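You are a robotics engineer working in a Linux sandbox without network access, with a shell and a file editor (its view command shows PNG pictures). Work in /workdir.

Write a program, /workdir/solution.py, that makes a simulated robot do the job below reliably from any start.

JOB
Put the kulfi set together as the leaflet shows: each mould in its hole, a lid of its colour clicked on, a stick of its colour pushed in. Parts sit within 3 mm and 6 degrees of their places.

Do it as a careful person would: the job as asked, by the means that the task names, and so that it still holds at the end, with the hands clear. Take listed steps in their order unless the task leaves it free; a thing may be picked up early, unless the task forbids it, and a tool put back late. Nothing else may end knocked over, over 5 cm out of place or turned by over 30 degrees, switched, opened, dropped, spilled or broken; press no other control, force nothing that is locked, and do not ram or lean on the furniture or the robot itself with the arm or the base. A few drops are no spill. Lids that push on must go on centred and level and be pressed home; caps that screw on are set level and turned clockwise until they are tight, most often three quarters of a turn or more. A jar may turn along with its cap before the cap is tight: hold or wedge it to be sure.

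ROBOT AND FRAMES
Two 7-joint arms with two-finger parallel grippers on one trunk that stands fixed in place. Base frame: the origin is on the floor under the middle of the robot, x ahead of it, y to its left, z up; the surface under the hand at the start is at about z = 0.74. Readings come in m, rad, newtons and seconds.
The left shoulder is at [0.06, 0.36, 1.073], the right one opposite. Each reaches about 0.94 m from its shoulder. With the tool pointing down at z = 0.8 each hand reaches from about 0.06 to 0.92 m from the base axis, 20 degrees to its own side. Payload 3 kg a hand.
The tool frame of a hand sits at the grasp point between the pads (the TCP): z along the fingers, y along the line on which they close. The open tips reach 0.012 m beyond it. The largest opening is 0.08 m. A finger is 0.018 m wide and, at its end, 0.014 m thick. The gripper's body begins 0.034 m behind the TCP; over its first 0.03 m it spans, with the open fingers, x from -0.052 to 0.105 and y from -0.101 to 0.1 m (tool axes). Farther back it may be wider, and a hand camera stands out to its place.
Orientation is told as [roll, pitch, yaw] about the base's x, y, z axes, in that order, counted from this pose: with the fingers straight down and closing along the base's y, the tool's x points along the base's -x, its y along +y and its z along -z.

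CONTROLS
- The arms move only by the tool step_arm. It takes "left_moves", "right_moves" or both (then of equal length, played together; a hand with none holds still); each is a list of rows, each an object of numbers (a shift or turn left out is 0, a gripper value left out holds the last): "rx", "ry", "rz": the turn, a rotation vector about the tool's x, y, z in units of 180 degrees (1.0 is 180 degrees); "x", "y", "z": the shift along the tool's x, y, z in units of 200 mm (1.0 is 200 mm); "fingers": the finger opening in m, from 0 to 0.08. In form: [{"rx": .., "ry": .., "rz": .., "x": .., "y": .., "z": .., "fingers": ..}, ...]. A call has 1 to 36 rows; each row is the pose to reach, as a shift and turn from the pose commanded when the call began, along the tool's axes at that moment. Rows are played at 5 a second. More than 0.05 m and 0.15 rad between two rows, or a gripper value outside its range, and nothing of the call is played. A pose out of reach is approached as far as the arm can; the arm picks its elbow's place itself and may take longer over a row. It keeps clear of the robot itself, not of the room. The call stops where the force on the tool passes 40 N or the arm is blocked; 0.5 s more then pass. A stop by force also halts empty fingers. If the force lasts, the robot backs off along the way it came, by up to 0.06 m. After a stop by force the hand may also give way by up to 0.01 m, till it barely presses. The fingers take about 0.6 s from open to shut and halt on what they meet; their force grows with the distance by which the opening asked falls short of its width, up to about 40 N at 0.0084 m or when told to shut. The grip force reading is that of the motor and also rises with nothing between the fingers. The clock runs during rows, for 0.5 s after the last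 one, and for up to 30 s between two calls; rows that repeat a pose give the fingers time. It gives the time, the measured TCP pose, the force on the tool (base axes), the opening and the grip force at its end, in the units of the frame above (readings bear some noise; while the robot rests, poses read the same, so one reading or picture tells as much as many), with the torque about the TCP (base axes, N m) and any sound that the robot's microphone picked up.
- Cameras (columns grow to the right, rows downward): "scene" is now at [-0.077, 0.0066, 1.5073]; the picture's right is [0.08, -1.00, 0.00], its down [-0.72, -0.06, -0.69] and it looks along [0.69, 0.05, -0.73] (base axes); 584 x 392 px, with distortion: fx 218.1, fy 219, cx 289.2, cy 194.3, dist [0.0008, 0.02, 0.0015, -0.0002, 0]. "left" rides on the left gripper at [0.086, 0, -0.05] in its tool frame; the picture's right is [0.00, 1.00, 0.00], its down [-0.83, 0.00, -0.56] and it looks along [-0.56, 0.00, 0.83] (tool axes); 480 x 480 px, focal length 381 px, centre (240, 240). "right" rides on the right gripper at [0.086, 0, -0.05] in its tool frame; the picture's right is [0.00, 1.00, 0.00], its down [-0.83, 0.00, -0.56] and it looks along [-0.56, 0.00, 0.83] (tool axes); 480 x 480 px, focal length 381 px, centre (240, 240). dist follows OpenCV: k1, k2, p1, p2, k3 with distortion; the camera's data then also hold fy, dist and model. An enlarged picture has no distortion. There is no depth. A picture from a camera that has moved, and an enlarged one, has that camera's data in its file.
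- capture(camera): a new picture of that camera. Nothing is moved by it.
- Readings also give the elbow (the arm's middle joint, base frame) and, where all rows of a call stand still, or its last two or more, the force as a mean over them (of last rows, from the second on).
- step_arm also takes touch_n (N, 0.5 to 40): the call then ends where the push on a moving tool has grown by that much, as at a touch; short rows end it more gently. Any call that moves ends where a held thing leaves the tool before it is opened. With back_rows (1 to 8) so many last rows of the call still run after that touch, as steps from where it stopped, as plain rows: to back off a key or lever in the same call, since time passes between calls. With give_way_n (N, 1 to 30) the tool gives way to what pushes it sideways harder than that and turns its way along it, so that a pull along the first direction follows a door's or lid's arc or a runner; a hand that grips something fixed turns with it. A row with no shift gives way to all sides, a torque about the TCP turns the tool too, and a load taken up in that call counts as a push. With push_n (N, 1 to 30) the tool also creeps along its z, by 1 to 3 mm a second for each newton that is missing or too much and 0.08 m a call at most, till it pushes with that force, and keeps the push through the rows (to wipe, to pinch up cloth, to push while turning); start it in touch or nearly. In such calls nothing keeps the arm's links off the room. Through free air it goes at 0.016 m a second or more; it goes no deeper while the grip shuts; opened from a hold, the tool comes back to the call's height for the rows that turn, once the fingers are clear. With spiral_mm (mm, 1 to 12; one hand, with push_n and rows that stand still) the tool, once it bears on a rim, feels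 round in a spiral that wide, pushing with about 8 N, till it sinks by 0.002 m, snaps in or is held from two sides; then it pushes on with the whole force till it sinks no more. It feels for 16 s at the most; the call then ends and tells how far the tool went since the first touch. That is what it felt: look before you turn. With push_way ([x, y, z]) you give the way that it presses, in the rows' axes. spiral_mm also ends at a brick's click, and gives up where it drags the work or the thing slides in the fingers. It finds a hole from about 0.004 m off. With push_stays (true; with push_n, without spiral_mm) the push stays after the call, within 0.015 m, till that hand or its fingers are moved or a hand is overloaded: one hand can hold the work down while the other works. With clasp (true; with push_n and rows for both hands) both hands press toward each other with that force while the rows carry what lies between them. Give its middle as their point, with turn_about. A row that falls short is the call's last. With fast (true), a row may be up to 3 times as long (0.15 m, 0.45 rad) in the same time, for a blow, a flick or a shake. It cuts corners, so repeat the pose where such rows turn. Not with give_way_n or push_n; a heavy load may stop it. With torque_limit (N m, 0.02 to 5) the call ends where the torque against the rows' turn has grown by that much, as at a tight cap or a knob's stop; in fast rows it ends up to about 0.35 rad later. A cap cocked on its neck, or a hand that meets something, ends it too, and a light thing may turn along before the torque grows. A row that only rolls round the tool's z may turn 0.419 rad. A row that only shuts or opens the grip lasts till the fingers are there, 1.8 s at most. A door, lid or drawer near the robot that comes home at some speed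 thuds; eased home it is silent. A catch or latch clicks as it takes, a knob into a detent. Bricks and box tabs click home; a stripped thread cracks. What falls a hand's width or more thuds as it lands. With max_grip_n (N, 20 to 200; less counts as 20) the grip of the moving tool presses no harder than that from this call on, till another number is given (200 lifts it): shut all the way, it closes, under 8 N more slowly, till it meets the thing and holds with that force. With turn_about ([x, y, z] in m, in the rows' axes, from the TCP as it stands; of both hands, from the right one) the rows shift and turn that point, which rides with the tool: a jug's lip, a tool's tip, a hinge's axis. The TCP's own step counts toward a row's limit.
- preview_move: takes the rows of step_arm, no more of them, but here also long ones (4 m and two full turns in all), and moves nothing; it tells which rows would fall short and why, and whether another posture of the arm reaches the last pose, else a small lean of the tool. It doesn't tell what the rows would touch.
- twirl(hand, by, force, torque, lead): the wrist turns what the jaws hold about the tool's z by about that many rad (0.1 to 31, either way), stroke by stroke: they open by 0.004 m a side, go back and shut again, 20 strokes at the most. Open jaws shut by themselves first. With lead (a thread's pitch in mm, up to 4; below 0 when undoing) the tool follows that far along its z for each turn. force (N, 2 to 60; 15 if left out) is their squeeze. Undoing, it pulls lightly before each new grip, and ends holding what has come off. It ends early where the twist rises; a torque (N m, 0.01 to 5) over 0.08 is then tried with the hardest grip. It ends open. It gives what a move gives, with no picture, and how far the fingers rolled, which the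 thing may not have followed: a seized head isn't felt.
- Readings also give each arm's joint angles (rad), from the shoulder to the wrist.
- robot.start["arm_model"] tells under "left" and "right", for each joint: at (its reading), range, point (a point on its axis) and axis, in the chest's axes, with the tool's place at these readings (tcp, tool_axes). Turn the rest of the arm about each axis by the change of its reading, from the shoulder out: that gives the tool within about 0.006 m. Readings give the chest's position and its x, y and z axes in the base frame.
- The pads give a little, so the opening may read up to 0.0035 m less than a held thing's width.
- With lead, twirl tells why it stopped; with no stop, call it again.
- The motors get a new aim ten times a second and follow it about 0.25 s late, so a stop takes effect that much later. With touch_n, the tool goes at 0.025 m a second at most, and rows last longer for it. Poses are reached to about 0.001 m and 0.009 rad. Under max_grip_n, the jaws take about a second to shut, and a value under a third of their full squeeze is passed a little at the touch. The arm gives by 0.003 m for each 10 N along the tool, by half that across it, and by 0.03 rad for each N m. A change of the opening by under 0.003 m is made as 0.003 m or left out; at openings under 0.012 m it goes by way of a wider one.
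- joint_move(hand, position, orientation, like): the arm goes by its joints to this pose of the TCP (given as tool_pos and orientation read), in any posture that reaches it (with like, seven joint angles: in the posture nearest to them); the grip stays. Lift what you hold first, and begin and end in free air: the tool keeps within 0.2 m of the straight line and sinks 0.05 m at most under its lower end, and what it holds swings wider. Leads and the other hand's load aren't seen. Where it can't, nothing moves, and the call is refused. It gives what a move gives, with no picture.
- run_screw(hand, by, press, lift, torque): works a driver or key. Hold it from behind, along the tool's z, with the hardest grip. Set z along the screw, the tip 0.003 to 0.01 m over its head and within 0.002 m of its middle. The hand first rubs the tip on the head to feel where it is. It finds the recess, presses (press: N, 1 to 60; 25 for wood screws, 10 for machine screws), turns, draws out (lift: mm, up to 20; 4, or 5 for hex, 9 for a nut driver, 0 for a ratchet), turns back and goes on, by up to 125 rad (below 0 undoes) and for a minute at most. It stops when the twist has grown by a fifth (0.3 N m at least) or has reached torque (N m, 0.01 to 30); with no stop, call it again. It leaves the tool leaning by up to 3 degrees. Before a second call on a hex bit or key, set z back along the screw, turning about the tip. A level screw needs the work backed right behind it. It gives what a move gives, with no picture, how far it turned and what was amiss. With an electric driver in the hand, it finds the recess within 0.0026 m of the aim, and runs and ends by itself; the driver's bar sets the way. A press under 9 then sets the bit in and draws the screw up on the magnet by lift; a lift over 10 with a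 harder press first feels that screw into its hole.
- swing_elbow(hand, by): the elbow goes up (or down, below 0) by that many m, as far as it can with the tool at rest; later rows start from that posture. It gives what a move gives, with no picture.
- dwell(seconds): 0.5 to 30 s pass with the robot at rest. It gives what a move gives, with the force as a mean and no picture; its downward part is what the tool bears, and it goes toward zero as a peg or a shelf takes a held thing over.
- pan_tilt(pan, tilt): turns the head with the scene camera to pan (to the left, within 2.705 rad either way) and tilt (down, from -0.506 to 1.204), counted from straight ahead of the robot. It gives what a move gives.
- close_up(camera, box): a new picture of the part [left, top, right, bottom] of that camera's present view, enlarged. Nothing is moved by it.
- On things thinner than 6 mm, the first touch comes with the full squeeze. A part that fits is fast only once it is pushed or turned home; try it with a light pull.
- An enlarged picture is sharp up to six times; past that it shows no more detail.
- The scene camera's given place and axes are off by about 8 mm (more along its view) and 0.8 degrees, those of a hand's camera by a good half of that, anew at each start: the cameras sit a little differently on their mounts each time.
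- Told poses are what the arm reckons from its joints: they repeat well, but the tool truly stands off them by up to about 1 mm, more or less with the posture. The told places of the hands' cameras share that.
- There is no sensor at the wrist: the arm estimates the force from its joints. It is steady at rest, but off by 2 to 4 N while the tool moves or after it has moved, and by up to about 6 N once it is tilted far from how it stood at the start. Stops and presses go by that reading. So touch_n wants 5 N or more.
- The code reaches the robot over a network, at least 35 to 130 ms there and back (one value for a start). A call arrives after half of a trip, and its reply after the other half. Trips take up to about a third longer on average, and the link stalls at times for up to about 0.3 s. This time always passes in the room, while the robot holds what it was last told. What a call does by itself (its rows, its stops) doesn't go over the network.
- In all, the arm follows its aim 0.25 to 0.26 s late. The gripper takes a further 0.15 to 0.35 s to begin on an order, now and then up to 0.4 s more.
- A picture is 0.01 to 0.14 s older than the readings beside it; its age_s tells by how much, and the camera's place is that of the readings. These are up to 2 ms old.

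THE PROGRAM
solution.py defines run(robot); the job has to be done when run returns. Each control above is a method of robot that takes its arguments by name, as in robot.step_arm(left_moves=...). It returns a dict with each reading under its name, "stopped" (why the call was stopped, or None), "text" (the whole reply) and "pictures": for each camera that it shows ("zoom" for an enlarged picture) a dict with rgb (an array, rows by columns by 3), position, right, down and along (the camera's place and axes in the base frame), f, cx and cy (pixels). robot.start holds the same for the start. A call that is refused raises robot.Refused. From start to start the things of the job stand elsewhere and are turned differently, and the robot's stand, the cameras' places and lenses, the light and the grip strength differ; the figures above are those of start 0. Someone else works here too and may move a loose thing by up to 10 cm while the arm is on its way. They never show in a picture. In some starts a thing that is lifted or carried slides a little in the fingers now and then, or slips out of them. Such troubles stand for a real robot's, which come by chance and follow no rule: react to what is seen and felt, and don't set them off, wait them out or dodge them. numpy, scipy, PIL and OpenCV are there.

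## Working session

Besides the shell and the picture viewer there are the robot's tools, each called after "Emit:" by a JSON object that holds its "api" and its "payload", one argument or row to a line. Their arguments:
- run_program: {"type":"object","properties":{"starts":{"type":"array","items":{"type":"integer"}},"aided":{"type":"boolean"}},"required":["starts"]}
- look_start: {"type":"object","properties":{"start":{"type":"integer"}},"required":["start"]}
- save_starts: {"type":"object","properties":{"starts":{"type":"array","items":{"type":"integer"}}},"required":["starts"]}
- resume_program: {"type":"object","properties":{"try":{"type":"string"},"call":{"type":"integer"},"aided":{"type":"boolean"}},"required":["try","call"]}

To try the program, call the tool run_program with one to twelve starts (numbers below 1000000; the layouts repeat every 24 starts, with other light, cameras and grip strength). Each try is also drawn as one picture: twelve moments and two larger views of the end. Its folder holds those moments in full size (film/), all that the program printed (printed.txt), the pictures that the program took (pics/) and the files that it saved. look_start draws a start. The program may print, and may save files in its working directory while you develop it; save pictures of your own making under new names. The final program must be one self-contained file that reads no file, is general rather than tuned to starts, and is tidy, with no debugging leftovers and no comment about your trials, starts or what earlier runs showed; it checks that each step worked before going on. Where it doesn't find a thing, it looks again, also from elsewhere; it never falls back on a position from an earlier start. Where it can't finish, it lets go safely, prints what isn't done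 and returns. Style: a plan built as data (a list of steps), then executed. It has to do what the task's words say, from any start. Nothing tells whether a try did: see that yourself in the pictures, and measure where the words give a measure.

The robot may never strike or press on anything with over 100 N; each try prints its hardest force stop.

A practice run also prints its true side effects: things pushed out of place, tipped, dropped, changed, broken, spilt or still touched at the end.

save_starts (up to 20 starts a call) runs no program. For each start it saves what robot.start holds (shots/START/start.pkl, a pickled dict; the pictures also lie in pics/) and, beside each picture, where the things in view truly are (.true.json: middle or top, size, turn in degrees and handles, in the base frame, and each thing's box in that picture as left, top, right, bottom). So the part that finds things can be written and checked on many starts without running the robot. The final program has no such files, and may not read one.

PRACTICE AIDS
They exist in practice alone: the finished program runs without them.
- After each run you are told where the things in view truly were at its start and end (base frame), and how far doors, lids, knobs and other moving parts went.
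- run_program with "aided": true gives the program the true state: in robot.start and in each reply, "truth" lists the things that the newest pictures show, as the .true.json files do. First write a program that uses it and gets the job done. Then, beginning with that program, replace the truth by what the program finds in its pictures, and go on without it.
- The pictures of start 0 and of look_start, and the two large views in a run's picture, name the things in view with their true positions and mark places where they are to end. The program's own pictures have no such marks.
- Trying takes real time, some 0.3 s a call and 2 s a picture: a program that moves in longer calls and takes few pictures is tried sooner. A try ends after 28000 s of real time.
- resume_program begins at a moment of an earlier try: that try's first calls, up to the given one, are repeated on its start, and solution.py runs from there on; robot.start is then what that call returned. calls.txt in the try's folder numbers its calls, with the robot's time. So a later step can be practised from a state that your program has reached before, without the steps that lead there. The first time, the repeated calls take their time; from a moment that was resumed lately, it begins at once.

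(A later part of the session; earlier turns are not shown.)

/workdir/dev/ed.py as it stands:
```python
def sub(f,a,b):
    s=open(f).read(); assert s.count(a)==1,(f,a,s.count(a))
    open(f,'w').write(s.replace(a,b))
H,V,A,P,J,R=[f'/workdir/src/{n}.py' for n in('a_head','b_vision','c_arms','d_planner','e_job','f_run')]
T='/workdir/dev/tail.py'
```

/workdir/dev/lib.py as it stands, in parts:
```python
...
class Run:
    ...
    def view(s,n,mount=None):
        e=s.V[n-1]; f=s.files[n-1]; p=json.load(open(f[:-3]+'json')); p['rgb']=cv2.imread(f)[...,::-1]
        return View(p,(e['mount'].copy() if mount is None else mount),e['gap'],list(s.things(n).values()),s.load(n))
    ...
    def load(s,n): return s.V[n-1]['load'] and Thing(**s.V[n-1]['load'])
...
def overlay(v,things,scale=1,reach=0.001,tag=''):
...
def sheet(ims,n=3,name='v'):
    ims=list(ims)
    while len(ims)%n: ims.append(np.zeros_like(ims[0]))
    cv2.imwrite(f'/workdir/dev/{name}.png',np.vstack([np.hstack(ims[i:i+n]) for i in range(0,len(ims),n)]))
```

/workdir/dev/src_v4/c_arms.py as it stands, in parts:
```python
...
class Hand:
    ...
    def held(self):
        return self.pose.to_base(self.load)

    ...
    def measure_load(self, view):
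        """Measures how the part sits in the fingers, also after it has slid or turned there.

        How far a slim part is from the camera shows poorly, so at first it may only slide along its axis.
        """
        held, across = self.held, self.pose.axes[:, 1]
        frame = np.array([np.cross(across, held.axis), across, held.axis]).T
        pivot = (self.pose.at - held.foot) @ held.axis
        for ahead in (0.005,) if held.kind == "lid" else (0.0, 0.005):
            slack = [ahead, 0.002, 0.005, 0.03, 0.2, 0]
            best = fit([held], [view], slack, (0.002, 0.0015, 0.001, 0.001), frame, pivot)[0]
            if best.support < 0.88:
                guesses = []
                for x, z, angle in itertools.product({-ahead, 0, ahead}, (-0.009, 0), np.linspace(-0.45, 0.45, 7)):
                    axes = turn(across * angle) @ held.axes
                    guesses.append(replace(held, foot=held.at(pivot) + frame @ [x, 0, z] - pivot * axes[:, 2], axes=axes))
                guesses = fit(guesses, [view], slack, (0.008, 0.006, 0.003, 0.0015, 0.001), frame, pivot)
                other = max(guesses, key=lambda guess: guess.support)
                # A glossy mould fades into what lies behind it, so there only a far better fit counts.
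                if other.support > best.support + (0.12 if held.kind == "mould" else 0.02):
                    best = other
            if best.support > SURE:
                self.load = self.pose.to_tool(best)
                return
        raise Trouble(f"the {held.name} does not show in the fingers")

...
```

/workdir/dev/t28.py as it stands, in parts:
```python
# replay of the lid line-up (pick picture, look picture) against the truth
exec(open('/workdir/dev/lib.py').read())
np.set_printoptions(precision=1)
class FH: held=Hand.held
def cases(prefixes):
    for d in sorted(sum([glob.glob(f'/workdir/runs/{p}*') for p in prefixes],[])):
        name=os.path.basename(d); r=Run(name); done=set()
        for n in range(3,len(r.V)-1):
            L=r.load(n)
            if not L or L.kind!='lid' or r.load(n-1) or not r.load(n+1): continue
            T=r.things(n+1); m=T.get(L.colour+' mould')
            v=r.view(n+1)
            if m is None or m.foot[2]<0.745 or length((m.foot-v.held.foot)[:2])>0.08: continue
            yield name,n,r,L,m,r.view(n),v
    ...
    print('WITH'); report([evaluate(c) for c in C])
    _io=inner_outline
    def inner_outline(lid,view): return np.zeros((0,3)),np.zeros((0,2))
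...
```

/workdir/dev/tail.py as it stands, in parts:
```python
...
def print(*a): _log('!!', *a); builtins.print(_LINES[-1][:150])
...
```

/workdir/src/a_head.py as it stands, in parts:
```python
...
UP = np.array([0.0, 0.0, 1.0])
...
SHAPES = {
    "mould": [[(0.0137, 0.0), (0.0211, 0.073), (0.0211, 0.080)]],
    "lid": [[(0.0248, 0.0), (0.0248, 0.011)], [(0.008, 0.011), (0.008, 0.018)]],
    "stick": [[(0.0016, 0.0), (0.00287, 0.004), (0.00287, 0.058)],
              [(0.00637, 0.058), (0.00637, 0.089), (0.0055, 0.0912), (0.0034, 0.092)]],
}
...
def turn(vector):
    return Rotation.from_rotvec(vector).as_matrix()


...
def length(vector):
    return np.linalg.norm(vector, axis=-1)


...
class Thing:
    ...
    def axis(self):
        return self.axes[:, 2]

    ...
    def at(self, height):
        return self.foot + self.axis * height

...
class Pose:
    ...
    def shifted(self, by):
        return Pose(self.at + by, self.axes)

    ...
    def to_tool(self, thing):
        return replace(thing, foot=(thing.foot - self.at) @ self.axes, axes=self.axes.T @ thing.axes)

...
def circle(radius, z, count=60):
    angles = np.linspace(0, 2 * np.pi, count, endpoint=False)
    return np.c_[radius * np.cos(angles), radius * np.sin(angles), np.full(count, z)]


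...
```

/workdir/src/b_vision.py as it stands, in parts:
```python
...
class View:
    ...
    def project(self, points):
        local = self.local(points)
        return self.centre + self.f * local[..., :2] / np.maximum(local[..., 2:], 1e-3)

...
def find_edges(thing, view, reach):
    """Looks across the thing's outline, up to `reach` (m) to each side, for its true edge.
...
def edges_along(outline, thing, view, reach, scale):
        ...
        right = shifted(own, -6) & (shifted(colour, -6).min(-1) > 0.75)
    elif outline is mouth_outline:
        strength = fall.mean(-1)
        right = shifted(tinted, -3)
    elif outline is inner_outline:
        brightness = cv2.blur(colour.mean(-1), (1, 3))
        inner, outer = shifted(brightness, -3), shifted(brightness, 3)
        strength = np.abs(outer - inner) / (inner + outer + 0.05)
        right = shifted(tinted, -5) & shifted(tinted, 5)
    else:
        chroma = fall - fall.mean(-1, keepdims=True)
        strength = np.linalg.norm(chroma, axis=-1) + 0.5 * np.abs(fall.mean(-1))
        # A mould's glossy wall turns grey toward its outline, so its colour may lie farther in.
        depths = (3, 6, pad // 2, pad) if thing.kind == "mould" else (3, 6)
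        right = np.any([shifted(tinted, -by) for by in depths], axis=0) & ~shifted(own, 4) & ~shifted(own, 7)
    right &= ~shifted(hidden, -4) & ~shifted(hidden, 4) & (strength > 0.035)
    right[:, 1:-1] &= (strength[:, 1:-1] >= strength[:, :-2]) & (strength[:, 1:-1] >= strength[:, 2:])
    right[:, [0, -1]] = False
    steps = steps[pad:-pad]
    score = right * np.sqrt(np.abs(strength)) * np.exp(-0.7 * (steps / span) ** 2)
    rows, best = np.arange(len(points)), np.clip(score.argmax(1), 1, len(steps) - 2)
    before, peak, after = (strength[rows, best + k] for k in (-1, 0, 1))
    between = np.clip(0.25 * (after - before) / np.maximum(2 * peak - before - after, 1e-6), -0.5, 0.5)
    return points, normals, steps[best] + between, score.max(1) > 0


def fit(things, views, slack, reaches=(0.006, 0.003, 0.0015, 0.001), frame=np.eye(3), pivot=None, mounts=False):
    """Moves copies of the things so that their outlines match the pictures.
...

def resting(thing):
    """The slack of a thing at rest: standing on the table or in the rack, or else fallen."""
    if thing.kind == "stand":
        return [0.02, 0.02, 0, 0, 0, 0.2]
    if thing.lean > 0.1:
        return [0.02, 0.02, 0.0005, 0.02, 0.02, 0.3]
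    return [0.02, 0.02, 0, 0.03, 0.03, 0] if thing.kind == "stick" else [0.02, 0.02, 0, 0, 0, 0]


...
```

View /workdir/dev/v.png

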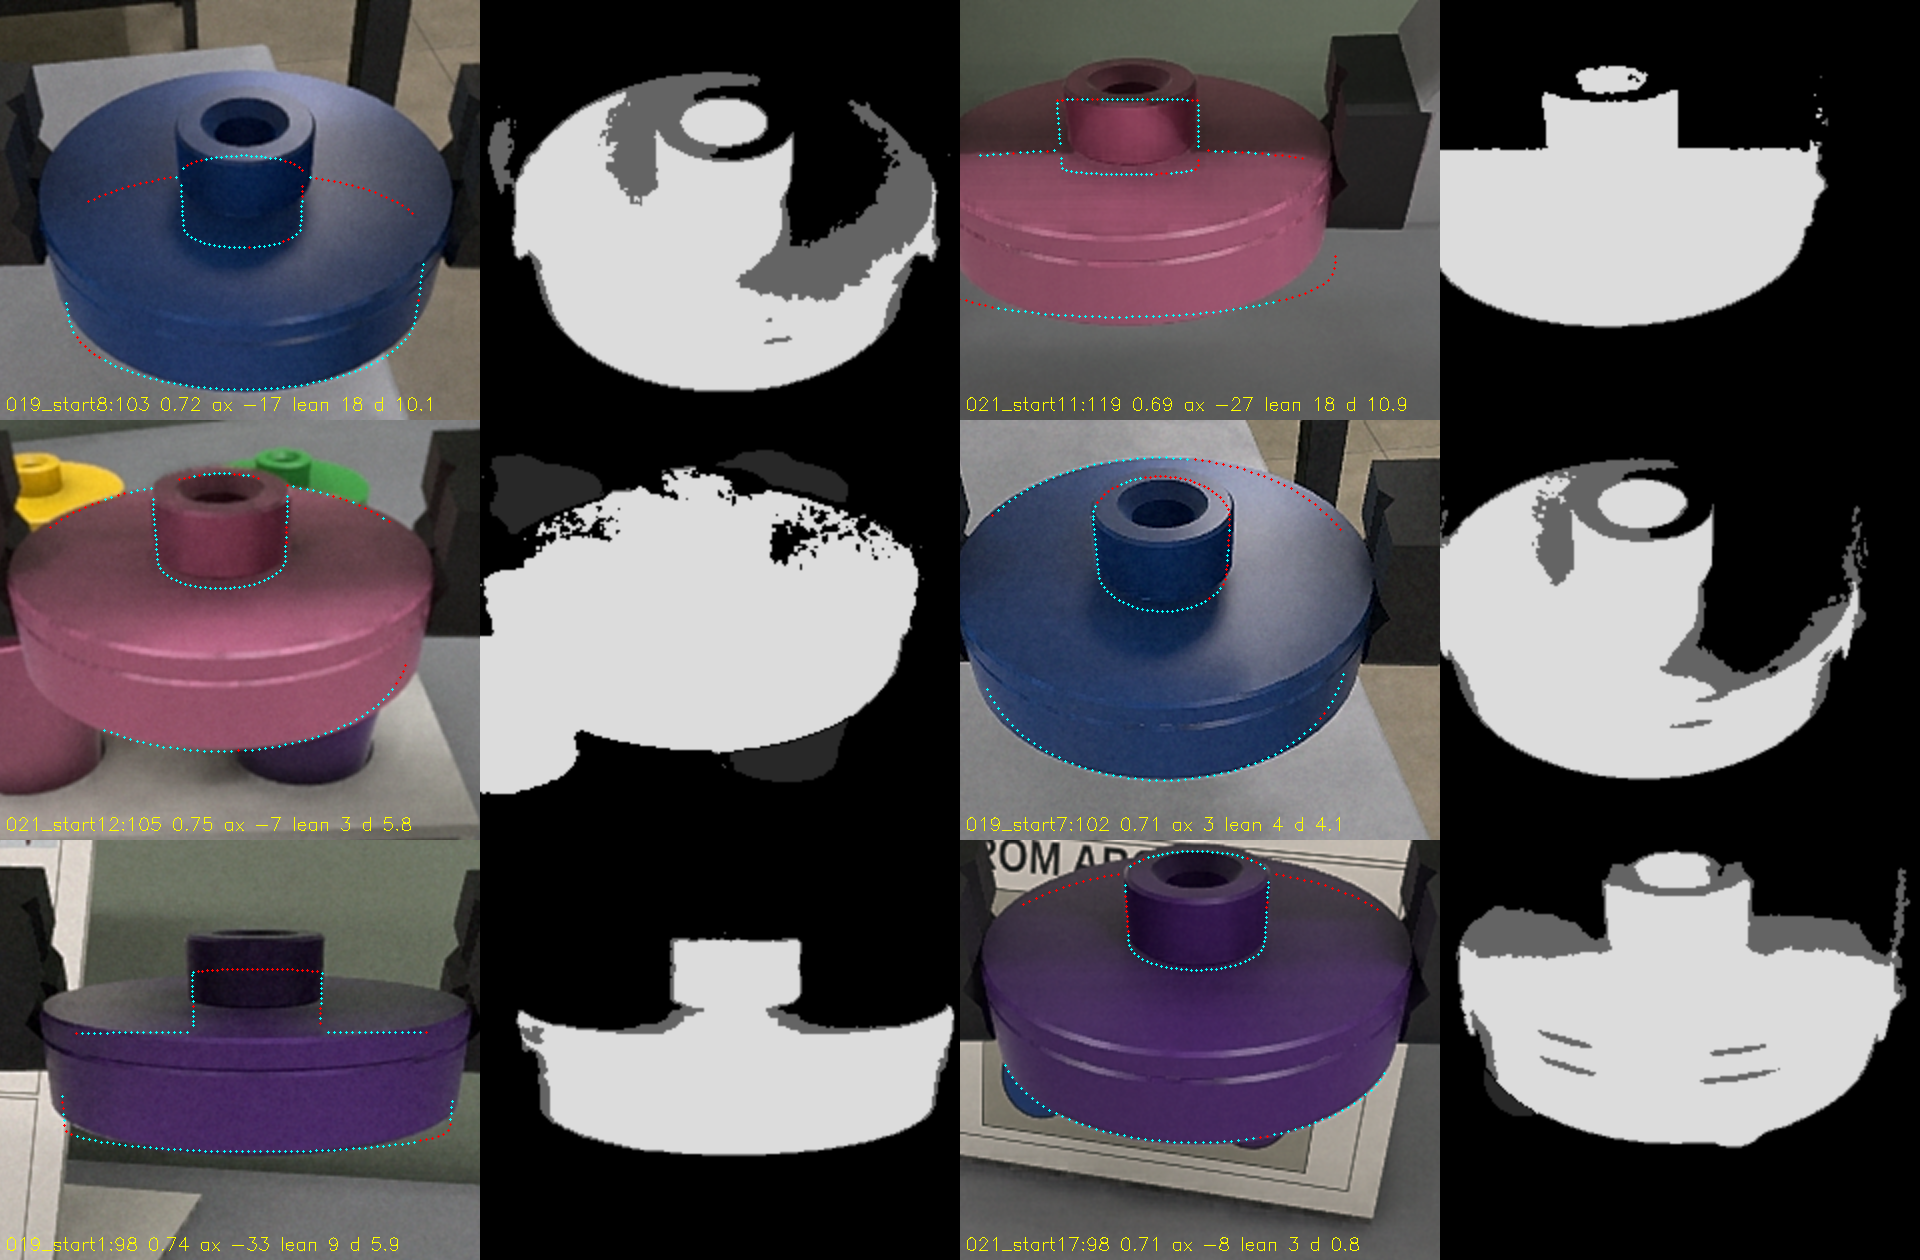

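```bash
cd /workdir; cat > /tmp/e.py <<'E'
exec(open('/workdir/dev/ed.py').read())
sub(V,'''        right = shifted(tinted, -5) & shifted(tinted, 5)
''','''        right = shifted(tinted, -5) | (tinted.mean() > 0.3)
''')
sub(V,'''        right = np.any([shifted(tinted, -by) for by in depths], axis=0) & ~shifted(own, 4) & ~shifted(own, 7)
''','''        right = np.any([shifted(tinted, -by) for by in depths], axis=0)
        # From close by, the far edge of a lid's top mirrors the room.
        if thing.kind == "lid" and scale > 2000 and right.any(1).mean() > 0.3:
            right[(points - thing.foot) @ thing.axis > 0.0095] = True
        right &= ~shifted(own, 4) & ~shifted(own, 7)
''')
E
python /tmp/e.py
cat > dev/t30.py <<'E'
exec(open('/workdir/dev/t28.py').read().split("if __name__")[0])
from scipy.optimize import minimize
C=list(cases(['021','022']))[::2]
W=[]
for name,n,r,L,m,u,v in C:
    h=FH(); h.load=r.load(n+2) or L; h.pose=v.tool; Hand.measure_load(h,v)
    if h.load.support>0.9: W.append((v,h.held))
print(len(W))
def setp(p):
    R,c0,c1,H,rb,c2=np.array(p)*1e-3
    SHAPES['lid']=[[(R-c0,0),(R,c0),(R,H-c1),(R-c1,H)],[(rb,H),(rb,0.018-c2),(rb-c2,0.018)]]
def cost(p):
    setp(p); tot=[]; E=[]
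    for v,t in W:
        s=fit([t],[v],[.003]*3+[.05,.05,0],(0.001,0.001))[0]; v.held=s
        P,n,o,ok=find_edges(s,v,0.001); tot.append(np.mean(np.log1p((o[ok]/0.7)**2)))
    return np.mean(tot)
p=np.array([24.8,0.01,0.01,11,8,0.01]); best=cost(p); print(best)
for step in (0.4,0.2,0.1):
    for it in range(2):
        for k in range(1,6):
            for sg in(1,-1):
                q=p.copy(); q[k]+=sg*step
                if q[k]<0: continue
                c=cost(q)
                if c<best: best,p=c,q; break
    print(step,best,p.tolist(),flush=True)
E
python dev/t30.py > /tmp/o1 & sed -i "s/^    _io=inner_outline/    sys.exit()/" dev/t28.py; python dev/t28.py 021 022 019; wait; cat /tmp/o1
```

```text
WITH
019_start10:92 green sup 0.95 0.93 lid [ 0.6  1.5 -0.2] seat [-0.8  1.8  0. ] rel [ 1.3 -0.3 -0.3] jump 0.7 lean 0.9 dz 0.0 yaw 40
019_start10:106 red sup 0.95 0.93 lid [2.1 0.1 0.4] seat [1.1 0.5 1.1] rel [ 1.  -0.4 -0.7] jump 1.6 lean 0.8 dz 1.1 yaw 130
019_start10:113 purple sup 0.91 0.93 lid [nan nan nan] seat [-0.8  2.3 -0. ] rel [nan nan nan] jump 2.7 lean 1.1 dz -0.0 yaw 40
019_start6:86 red sup 0.94 0.93 lid [ 0.9  1.6 -1. ] seat [-0.3  1.8 -0.1] rel [ 1.2 -0.2 -0.9] jump 0.0 lean 0.4 dz -0.1 yaw 80
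019_start8:87 purple sup 0.94 0.88 lid [nan nan nan] seat [ 3.2  2.3 -3.3] rel [nan nan nan] jump 0.3 lean 0.3 dz -3.3 yaw 130
019_start8:104 blue sup 0.90 0.94 lid [nan nan nan] seat [-1.8  0.9  0.6] rel [nan nan nan] jump 1.9 lean 1.6 dz 0.6 yaw -50
021_start11:92 green sup 0.91 0.93 lid [ 0.7 -0.6 -0.1] seat [-0.6 -1.2 -0.2] rel [1.4 0.7 0.1] jump 0.3 lean 0.1 dz -0.2 yaw -40
021_start12:85 yellow sup 0.95 0.94 lid [ 1.1  0.1 -0.4] seat [0.7 0.5 0.8] rel [ 0.4 -0.4 -1.2] jump 1.1 lean 0.9 dz 0.8 yaw 110
021_start12:113 blue sup 0.95 0.93 lid [nan nan nan] seat [ 2.   0.3 -3.1] rel [nan nan nan] jump 0.9 lean 0.7 dz -3.1 yaw 120
021_start15:108 red sup 0.94 0.93 lid [0.9 1.2 0.5] seat [-0.1  0.4  0.7] rel [ 1.1  0.8 -0.2] jump 0.2 lean 0.2 dz 0.7 yaw 40
021_start16:100 green sup 0.95 0.93 lid [ 1.6  0.1 -0.3] seat [0.5 0.6 0.4] rel [ 1.1 -0.6 -0.7] jump 0.0 lean 0.5 dz 0.4 yaw -40
021_start16:114 red sup 0.94 0.93 lid [ 1.9  0.6 -0.7] seat [ 0.7  0.4 -0.2] rel [ 1.1  0.2 -0.5] jump 0.1 lean 0.1 dz -0.2 yaw 60
021_start17:99 purple sup 0.94 0.93 lid [nan nan nan] seat [-0.3 -0.3 -3.3] rel [nan nan nan] jump 0.1 lean 4.1 dz -3.3 yaw 130
022_start16:110 green sup 0.93 0.92 lid [1.8 0.4 0.2] seat [0.9 0.3 0.6] rel [ 1.   0.1 -0.4] jump 1.1 lean 0.6 dz 0.6 yaw 40
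022_start16:124 red sup 0.94 0.93 lid [ 1.4  0.8 -0.3] seat [0.4 0.6 0.2] rel [ 1.   0.2 -0.5] jump 0.1 lean 0.2 dz 0.2 yaw 50
022_start18:76 green sup 0.93 0.93 lid [ 0.7 -0.4  0.1] seat [-0.5 -0.3  0.3] rel [ 1.2 -0.2 -0.2] jump 0.5 lean 1.0 dz 0.3 yaw 50
022_start19:83 yellow sup 0.95 0.93 lid [ 1.8 -0.9  0.5] seat [ 0.3 -1.3  0.7] rel [ 1.5  0.4 -0.2] jump 0.2 lean 0.7 dz 0.7 yaw 120
022_start20:92 green sup 0.92 0.93 lid [-0.5  0.1 -0.1] seat [-1.5  0.6  0.3] rel [ 1.  -0.5 -0.5] jump 0.2 lean 0.1 dz 0.3 yaw 70
022_start20:106 red sup 0.94 0.94 lid [-0.   0.3  0.4] seat [-1.1 -0.1  0.5] rel [ 1.   0.4 -0.1] jump 0.0 lean 0.2 dz 0.5 yaw 70
lid 59 [0.46 0.11 0.05] [1.03 1.08 0.54]
seat 114 [-0.1   0.13  0.37] [1.02 0.99 0.77]
rel 59 [ 0.5  -0.03 -0.4 ] [0.52 0.42 0.43]
n 114 jump rms 0.51 lean rms 1.53
35
0.4096865449128494
0.4 0.37558992459969803 [24.8, 0.01, 0.41000000000000003, 11.4, 8.0, 0.41000000000000003]
0.2 0.3008605553817945 [24.8, 0.21000000000000002, 0.81, 11.4, 7.8, 0.21000000000000002]
0.1 0.29448184059421456 [24.8, 0.31000000000000005, 0.81, 11.4, 7.8, 0.21000000000000002]
```

```bash
cd /workdir; cat > /tmp/e.py <<'E'
exec(open('/workdir/dev/ed.py').read())
sub(H,'''    "lid": [[(0.0248, 0.0), (0.0248, 0.011)], [(0.008, 0.011), (0.008, 0.018)]],
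''','''    "lid": [[(0.0245, 0.0), (0.0248, 0.0003), (0.0248, 0.0106), (0.0240, 0.0114)],
            [(0.0078, 0.0114), (0.0078, 0.0178), (0.0076, 0.018)]],
''')
E
python /tmp/e.py; grep -n "scale > 2000" src/b_vision.py; python dev/t28.py 021 022 019
```

```text
275:        if thing.kind == "lid" and scale > 2000 and right.any(1).mean() > 0.3:
WITH
019_start1:80 red sup 0.91 0.94 lid [0.  1.7 1.5] seat [1.3 1.7 0.1] rel [-1.3 -0.   1.4] jump 0.8 lean 1.0 dz 0.1 yaw -150
019_start10:99 yellow sup 0.91 0.93 lid [-1.2  1.7  1. ] seat [-0.7  2.   0.8] rel [-0.5 -0.3  0.2] jump 3.1 lean 0.5 dz 0.8 yaw 30
019_start10:106 red sup 0.94 0.93 lid [1.4 0.  0.9] seat [1.1 0.5 1.1] rel [ 0.3 -0.4 -0.1] jump 3.7 lean 0.6 dz 1.1 yaw 130
019_start10:113 purple sup 0.89 0.93 lid [nan nan nan] seat [-0.8  2.3 -0. ] rel [nan nan nan] jump 3.1 lean 0.8 dz -0.0 yaw 40
019_start7:103 blue sup 0.94 0.94 lid [nan nan nan] seat [ 0.9 -1.2  0.5] rel [nan nan nan] jump 4.7 lean 0.5 dz 0.5 yaw -60
019_start8:66 green sup 0.93 0.93 lid [-3.3  1.4  0.8] seat [-2.   1.   0.5] rel [-1.3  0.3  0.3] jump 0.1 lean 0.3 dz 0.5 yaw 40
019_start8:73 yellow sup 0.94 0.93 lid [-1.1  1.3  0.2] seat [0.5 1.4 0.9] rel [-1.6 -0.1 -0.6] jump 0.6 lean 6.5 dz 0.9 yaw 120
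019_start8:87 purple sup 0.94 0.88 lid [nan nan nan] seat [ 3.2  2.3 -3.3] rel [nan nan nan] jump 0.3 lean 0.2 dz -3.3 yaw 130
019_start8:104 blue sup 0.93 0.94 lid [nan nan nan] seat [-1.8  0.9  0.6] rel [nan nan nan] jump 3.8 lean 3.2 dz 0.6 yaw -50
019_start9:66 green sup 0.87 0.94 lid [ 4.6  1.3 -1.8] seat [ 1.7  1.4 -0.4] rel [ 2.9 -0.1 -1.4] jump 3.7 lean 6.3 dz -0.4 yaw 50
021_start12:113 blue sup 0.95 0.93 lid [nan nan nan] seat [ 2.   0.3 -3.1] rel [nan nan nan] jump 0.1 lean 0.2 dz -3.1 yaw 120
021_start14:72 green sup 0.95 0.93 lid [-1.4 -0.8  0.9] seat [-0.3 -0.6  0.3] rel [-1.1 -0.2  0.6] jump 0.2 lean 0.5 dz 0.3 yaw 60
021_start17:92 red sup 0.95 0.93 lid [-0.7 -1.5  0.5] seat [ 0.6 -1.4  0.3] rel [-1.3 -0.2  0.2] jump 0.1 lean 0.5 dz 0.3 yaw 40
021_start17:99 purple sup 0.93 0.93 lid [nan nan nan] seat [-0.3 -0.3 -3.3] rel [nan nan nan] jump 1.0 lean 4.5 dz -3.3 yaw 130
022_start16:110 green sup 0.93 0.92 lid [0.8 0.4 0.9] seat [0.9 0.3 0.6] rel [-0.1  0.1  0.3] jump 1.4 lean 0.2 dz 0.6 yaw 40
022_start18:90 red sup 0.94 0.93 lid [-0.5  0.   0.2] seat [ 0.5  0.  -0.1] rel [-1.  -0.   0.3] jump 0.6 lean 0.2 dz -0.1 yaw 50
022_start22:128 pink sup 0.91 0.92 lid [nan nan nan] seat [-0.6 -0.8  1.3] rel [nan nan nan] jump 4.1 lean 0.1 dz 1.3 yaw 90
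022_start23:76 green sup 0.93 0.94 lid [-0.7 -0.4 -0.3] seat [ 0.4 -0.1  0.2] rel [-1.1 -0.4 -0.5] jump 0.1 lean 0.5 dz 0.2 yaw 50
lid 59 [-0.24  0.11  0.4 ] [1.18 1.07 0.6 ]
seat 114 [-0.1   0.13  0.37] [1.02 0.99 0.77]
rel 59 [-0.2  -0.04 -0.05] [0.69 0.43 0.46]
n 114 jump rms 0.98 lean rms 1.53
```

```bash
cd /workdir; cat > dev/t29.py <<'E'
exec(open('/workdir/dev/lib.py').read())
class FH: held=Hand.held
ims=[]
for a in sys.argv[1:]:
    run,n=a.split(':'); r=Run(run); n=int(n); h=FH(); h.load=r.load(n-1)
    for m in (n-1,n):
        v=r.view(m); h.pose=v.tool; old=h.load; v.held=h.held; Hand.measure_load(h,v); s=h.held
        im=overlay(v,[s],2)[0:420,240:720].copy()
        P,nn,o,ok=find_edges(s,v,0.001)
        for p in (v.project(P)+nn*o[:,None])[ok]:
            q=(479-p+0.5)*2-0.5-[240,0]; cv2.circle(im,tuple(np.int32(np.round(q))),1,(0,255,255),-1)
        cv2.putText(im,f'{run}:{m} {s.support:.2f} ax {np.degrees(h.load.axis[0]):.0f} x {h.load.foot[0]*1e3:.1f} z {h.load.foot[2]*1e3:.1f}',(5,410),0,0.6,(0,255,255),1); ims.append(im)
sheet(ims,4)
E
python dev/t29.py 019_start9:66 019_start8:73 019_start7:103 022_start22:128 019_start10:106 019_start8:104
```

```text
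(no output)
```

View /workdir/dev/v.png

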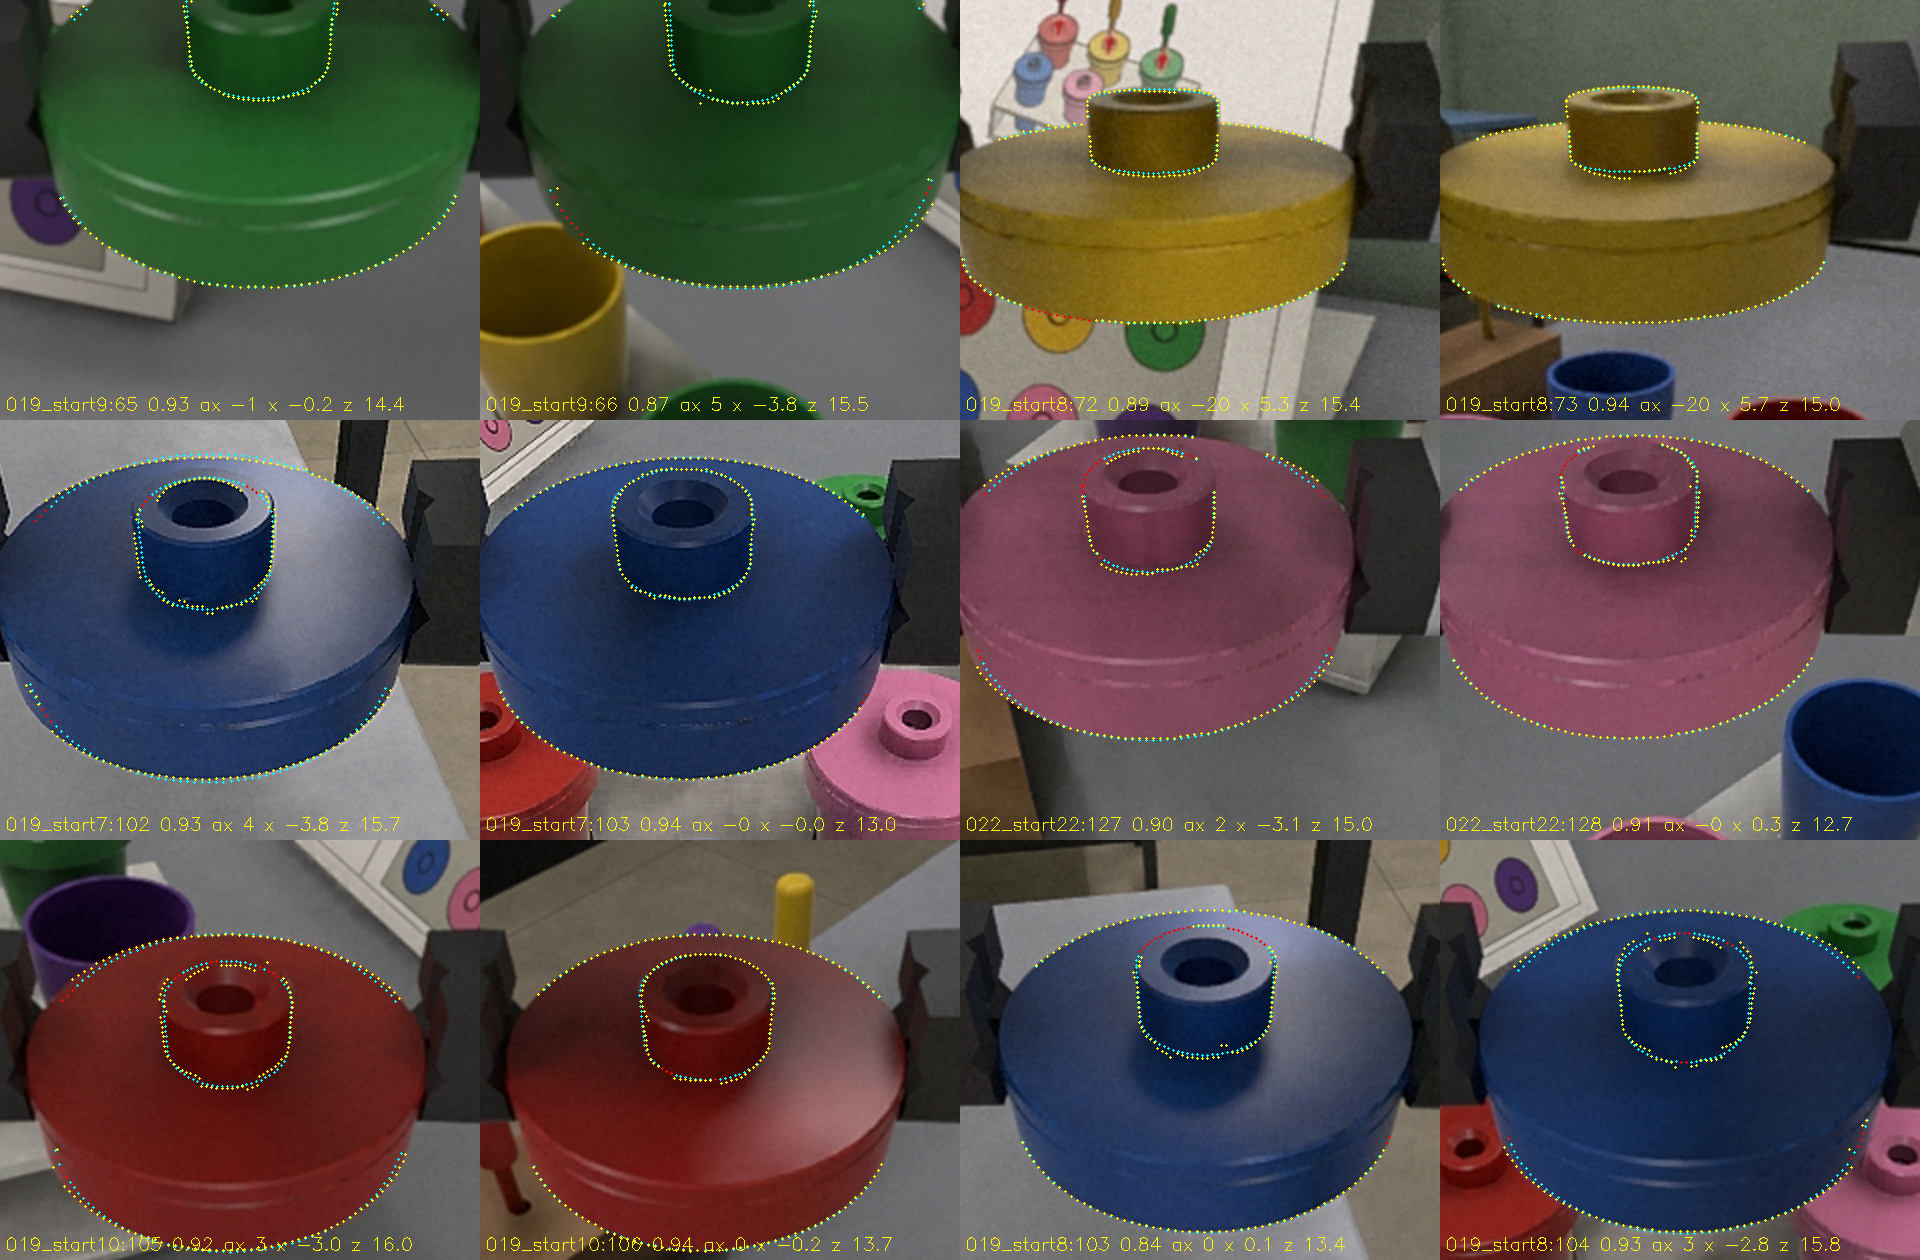

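```bash
cd /workdir; cat > /tmp/e.py <<'E'
exec(open('/workdir/dev/ed.py').read())
sub(V,'''def resting(thing):
''','''def snugness(thing, view):
    """Like the support, but an edge counts the more, the closer it lies."""
    _, _, offsets, found = find_edges(thing, view, 0.001)
    return np.sum(found / (1 + offsets ** 2)) / (len(found) + 10)


def resting(thing):
''')
sub(A,'''            if best.support < 0.88:
''','''            if snugness(best, view) < 0.68:
''')
sub(A,'''                other = max(guesses, key=lambda guess: guess.support)
                # A glossy mould fades into what lies behind it, so there only a far better fit counts.
                if other.support > best.support + (0.12 if held.kind == "mould" else 0.02):
''','''                other = max(guesses, key=lambda guess: snugness(guess, view))
                # A glossy mould fades into what lies behind it, so there only a far better fit counts.
                if snugness(other, view) > snugness(best, view) + (0.1 if held.kind == "mould" else 0.04):
''')
E
python /tmp/e.py; cat > dev/t31.py <<'E'
# recovery of measure_load from simulated slides/turns
exec(open('/workdir/dev/lib.py').read())
np.set_printoptions(precision=1)
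class FH: held=Hand.held
kind=sys.argv[1]; rng=np.random.default_rng(0); E=[]; S=[]; J=[]
for d in sorted(sum([glob.glob(f'/workdir/runs/{p}*') for p in sys.argv[2:]],[])):
    name=os.path.basename(d); r=Run(name)
    for n in range(3,len(r.V)-1):
        L=r.load(n)
        if not L or L.kind!=kind or r.load(n-1) or not r.load(n+1): continue
        h=FH(); h.load=L; loads=[L]
        try:
            for m in (n,n+1):
                v=r.view(m); h.pose=v.tool; v.held=h.held; Hand.measure_load(h,v); loads.append(h.load)
        except Trouble: print(name,m,'FAIL plain'); continue
        ref=h.held; S.append(snugness(ref,v)); j=[length(b.foot-a.foot)*1e3 for a,b in zip(loads,loads[1:])]; J.append(j)
        if max(j)>2.0: print(name,m,L.name,'jumps',np.array(j),'snug %.2f'%S[-1])
        if rng.random()<0.5: continue
        across=v.tool.axes[:,1]; piv=(v.tool.at-ref.foot)@ref.axis
        ang=rng.uniform(-0.25,0.25)*(rng.random()<0.6); sl=rng.uniform(0,0.009)*(rng.random()<0.7)
        axes=turn(across*ang)@ref.axes
        p=replace(ref,foot=ref.at(piv)+UP*sl-piv*axes[:,2],axes=axes); h.load=v.tool.to_tool(p); v.held=h.held
        try: Hand.measure_load(h,v); e=(h.held.foot-ref.foot)*1e3
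        except Trouble: e=np.full(3,99.)
        E.append(e)
        if length(e[:2])>(1.0 if kind!='mould' else 2.5): print(name,m,L.name,'slide %.1f turn %.0f'%(sl*1e3,np.degrees(ang)),'err',e,'snug %.2f vs %.2f'%(snugness(h.held,v),S[-1]))
print(kind,len(E),'median',np.median(np.abs(E),0),'snug pct',np.percentile(S,[2,10,50,90])*100,'jump rms',np.sqrt(np.mean(np.square(J),0)))
E
(python dev/t28.py 021 022 019; python dev/t31.py lid 021 022) > /tmp/o1 & (python dev/t31.py stick 021 022; python dev/t31.py mould 021 022) > /tmp/o2; wait; cat /tmp/o1 /tmp/o2
```

```text
WITH
019_start1:80 red sup 0.92 0.94 lid [-0.5  1.7  2.5] seat [1.3 1.7 0.1] rel [-1.8 -0.1  2.4] jump 1.8 lean 5.6 dz 0.1 yaw -150
019_start8:66 green sup 0.93 0.93 lid [-3.3  1.4  0.8] seat [-2.   1.   0.5] rel [-1.3  0.3  0.3] jump 0.1 lean 0.3 dz 0.5 yaw 40
019_start8:73 yellow sup 0.94 0.93 lid [-1.1  1.3  0.2] seat [0.5 1.4 0.9] rel [-1.6 -0.1 -0.6] jump 0.6 lean 6.5 dz 0.9 yaw 120
019_start8:87 purple sup 0.94 0.88 lid [nan nan nan] seat [ 3.2  2.3 -3.3] rel [nan nan nan] jump 0.3 lean 0.2 dz -3.3 yaw 130
021_start12:113 blue sup 0.95 0.93 lid [nan nan nan] seat [ 2.   0.3 -3.1] rel [nan nan nan] jump 0.1 lean 0.2 dz -3.1 yaw 120
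021_start14:72 green sup 0.95 0.93 lid [-1.4 -0.8  0.9] seat [-0.3 -0.6  0.3] rel [-1.1 -0.2  0.6] jump 0.2 lean 0.5 dz 0.3 yaw 60
021_start17:92 red sup 0.95 0.93 lid [-0.7 -1.5  0.5] seat [ 0.6 -1.4  0.3] rel [-1.3 -0.2  0.2] jump 0.1 lean 0.5 dz 0.3 yaw 40
021_start17:99 purple sup 0.93 0.93 lid [nan nan nan] seat [-0.3 -0.3 -3.3] rel [nan nan nan] jump 0.4 lean 4.5 dz -3.3 yaw 130
022_start18:90 red sup 0.94 0.93 lid [-0.5  0.   0.2] seat [ 0.5  0.  -0.1] rel [-1.  -0.   0.3] jump 0.6 lean 0.2 dz -0.1 yaw 50
022_start23:76 green sup 0.93 0.94 lid [-0.7 -0.4 -0.3] seat [ 0.4 -0.1  0.2] rel [-1.1 -0.4 -0.5] jump 0.1 lean 0.5 dz 0.2 yaw 50
lid 59 [-0.31  0.11  0.45] [1.02 1.08 0.59]
seat 114 [-0.1   0.13  0.37] [1.02 0.99 0.77]
rel 59 [-0.26 -0.03 -0.01] [0.58 0.43 0.51]
n 114 jump rms 0.29 lean rms 1.48
021_start11 85 green lid jumps [2.7 0.1] snug 0.76
022_start20 147 blue lid jumps [0.3 3.4] snug 0.53
lid 50 median [0. 0. 0.] snug pct [73.3 74.8 80.5 85.3] jump rms [0.9 0.4]
021_start11 149 red stick jumps [2.  0.2] snug 0.79
021_start11 163 pink stick jumps [2.6 0.3] snug 0.81
021_start11 163 pink stick slide 3.8 turn 1 err [-0.7  4.3  6.1] snug 0.79 vs 0.81
021_start11 170 blue stick jumps [3.1 0.1] snug 0.79
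021_start12 130 yellow stick jumps [2.5 0.9] snug 0.70
021_start12 130 yellow stick slide 6.2 turn 0 err [-3.5  9.8  1.2] snug 0.72 vs 0.70
021_start12 137 red stick jumps [3.2 0.3] snug 0.79
021_start12 144 purple stick jumps [3.2 0.1] snug 0.85
021_start12 151 pink stick jumps [3.  0.5] snug 0.70
021_start12 151 pink stick slide 2.9 turn -4 err [-1.   5.   7.4] snug 0.72 vs 0.70
021_start12 158 blue stick jumps [2.4 0.2] snug 0.79
021_start13 134 red stick jumps [2.5 0.2] snug 0.87
021_start13 141 purple stick jumps [3.4 0.1] snug 0.89
021_start13 155 blue stick slide 3.6 turn -8 err [0.1 2.2 3.3] snug 0.74 vs 0.88
021_start14 128 red stick jumps [2.  0.1] snug 0.88
021_start14 135 purple stick jumps [2.4 0.1] snug 0.90
021_start14 142 pink stick jumps [2.  0.1] snug 0.88
021_start14 142 pink stick slide 8.6 turn 12 err [-0.4  3.9  5.5] snug 0.78 vs 0.88
021_start15 143 yellow stick jumps [2.9 0.7] snug 0.76
021_start15 150 red stick jumps [2.4 0.2] snug 0.88
021_start15 157 purple stick jumps [3.2 0.2] snug 0.87
021_start15 164 pink stick jumps [2.4 0.5] snug 0.78
021_start17 130 yellow stick jumps [2.1 1. ] snug 0.69
021_start17 144 purple stick jumps [2.1 0.1] snug 0.79
022_start16 173 purple stick jumps [3.  0.3] snug 0.88
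022_start16 180 pink stick jumps [2.2 0.4] snug 0.76
022_start18 118 green stick slide 5.0 turn 0 err [-0.4  1.5  2.4] snug 0.83 vs 0.88
022_start18 125 yellow stick jumps [2.4 0.3] snug 0.74
022_start18 132 red stick jumps [2.4 0.1] snug 0.82
022_start18 132 red stick slide 3.3 turn 0 err [-0.8  1.7  3. ] snug 0.76 vs 0.82
022_start18 146 pink stick jumps [2.4 0.4] snug 0.76
022_start19 125 yellow stick jumps [3.4 0.5] snug 0.75
022_start19 125 yellow stick slide 8.5 turn -0 err [-1.9  5.5  8.3] snug 0.68 vs 0.75
022_start19 132 red stick jumps [2.6 0.3] snug 0.86
022_start19 146 pink stick slide 9.0 turn 0 err [ 0.1 -4.3  6.2] snug 0.70 vs 0.84
022_start22 151 yellow stick slide 1.3 turn 10 err [-1.  -3.3  0.8] snug 0.74 vs 0.78
022_start22 158 red stick jumps [3.7 0.5] snug 0.86
022_start22 158 red stick slide 8.2 turn -10 err [ 0.5  1.6 -2.7] snug 0.81 vs 0.86
022_start22 165 purple stick jumps [2.1 0.2] snug 0.86
022_start22 165 purple stick slide 4.7 turn -9 err [ 0.5 -3.1  4.4] snug 0.73 vs 0.86
022_start22 193 pink stick jumps [3.4 0.1] snug 0.85
022_start22 200 blue stick jumps [2.9 0.1] snug 0.82
stick 39 median [0. 0. 0.] snug pct [69.3 75.  83.  87.9] jump rms [2.1 0.3]
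021_start11 30 green mould jumps [5.8 0.4] snug 0.67
021_start11 58 pink mould slide 3.8 turn 1 err [-2.2  2.8  9. ] snug 0.70 vs 0.56
021_start12 43 yellow mould slide 6.2 turn 0 err [1.4 2.4 8.1] snug 0.60 vs 0.51
021_start13 57 purple mould jumps [1.2 3.1] snug 0.53
021_start13 64 pink mould jumps [2. 1.] snug 0.57
021_start13 64 pink mould slide 3.6 turn -8 err [ 1.1 -2.5 -0.1] snug 0.59 vs 0.57
021_start14 51 purple mould slide 8.6 turn 12 err [-4.1  4.  11.8] snug 0.73 vs 0.59
021_start14 58 pink mould jumps [2.1 0.9] snug 0.60
021_start15 52 green mould jumps [2.5 0.3] snug 0.55
021_start15 59 yellow mould jumps [2.3 0.1] snug 0.56
021_start15 59 yellow mould slide 0.0 turn 8 err [-1.   2.3  6.4] snug 0.53 vs 0.56
021_start15 80 pink mould jumps [2.3 0.6] snug 0.52
021_start16 58 green mould slide 0.0 turn -7 err [ 4.6 -1.6 -0.9] snug 0.48 vs 0.49
021_start16 79 purple mould jumps [1.4 2.5] snug 0.55
021_start17 36 green mould jumps [2.8 0.2] snug 0.53
021_start17 50 red mould jumps [3.  1.4] snug 0.52
021_start17 57 purple mould jumps [1.3 2.8] snug 0.55
021_start17 71 blue mould slide 5.0 turn 0 err [ 1.9 -4.2  2.2] snug 0.58 vs 0.48
022_start16 68 green mould jumps [2.7 0.1] snug 0.60
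022_start18 34 green mould slide 8.5 turn -0 err [-0.9  3.3  7. ] snug 0.55 vs 0.57
022_start18 55 purple mould jumps [1.  4.1] snug 0.53
022_start19 41 yellow mould jumps [2.5 0.7] snug 0.54
022_start20 50 green mould jumps [3.5 0.2] snug 0.50
022_start22 47 yellow mould slide 1.5 turn 4 err [-0.2  2.6  1.8] snug 0.39 vs 0.48
022_start22 77 purple mould slide 7.1 turn -1 err [-0.5  2.9  5.8] snug 0.57 vs 0.61
022_start22 84 pink mould jumps [2.7 0.2] snug 0.56
022_start22 91 blue mould jumps [2.2 0.7] snug 0.57
022_start23 34 green mould jumps [5.4 1. ] snug 0.51
022_start23 41 yellow mould jumps [5.7 0.5] snug 0.51
022_start23 41 yellow mould slide 7.5 turn 12 err [-2.3  4.8 12.2] snug 0.65 vs 0.51
022_start23 48 red mould jumps [2.5 0.9] snug 0.57
022_start23 55 purple mould slide 0.0 turn 8 err [-2.7  2.8  6.9] snug 0.63 vs 0.52
mould 46 median [0.2 0.3 0.2] snug pct [48.3 51.2 54.4 58.9] jump rms [2.1 1.1]
```

```bash
cd /workdir; sed -i 's/im=overlay(v,\[s\],2)\[0:420,240:720\].copy()/im=overlay(v,[s],2)[0:(420 if s.kind=="lid" else 700),240:720].copy()/' dev/t29.py; python dev/t29.py 021_start14:51 022_start23:41 022_start18:55 021_start11:58
```

```text
(no output)
```

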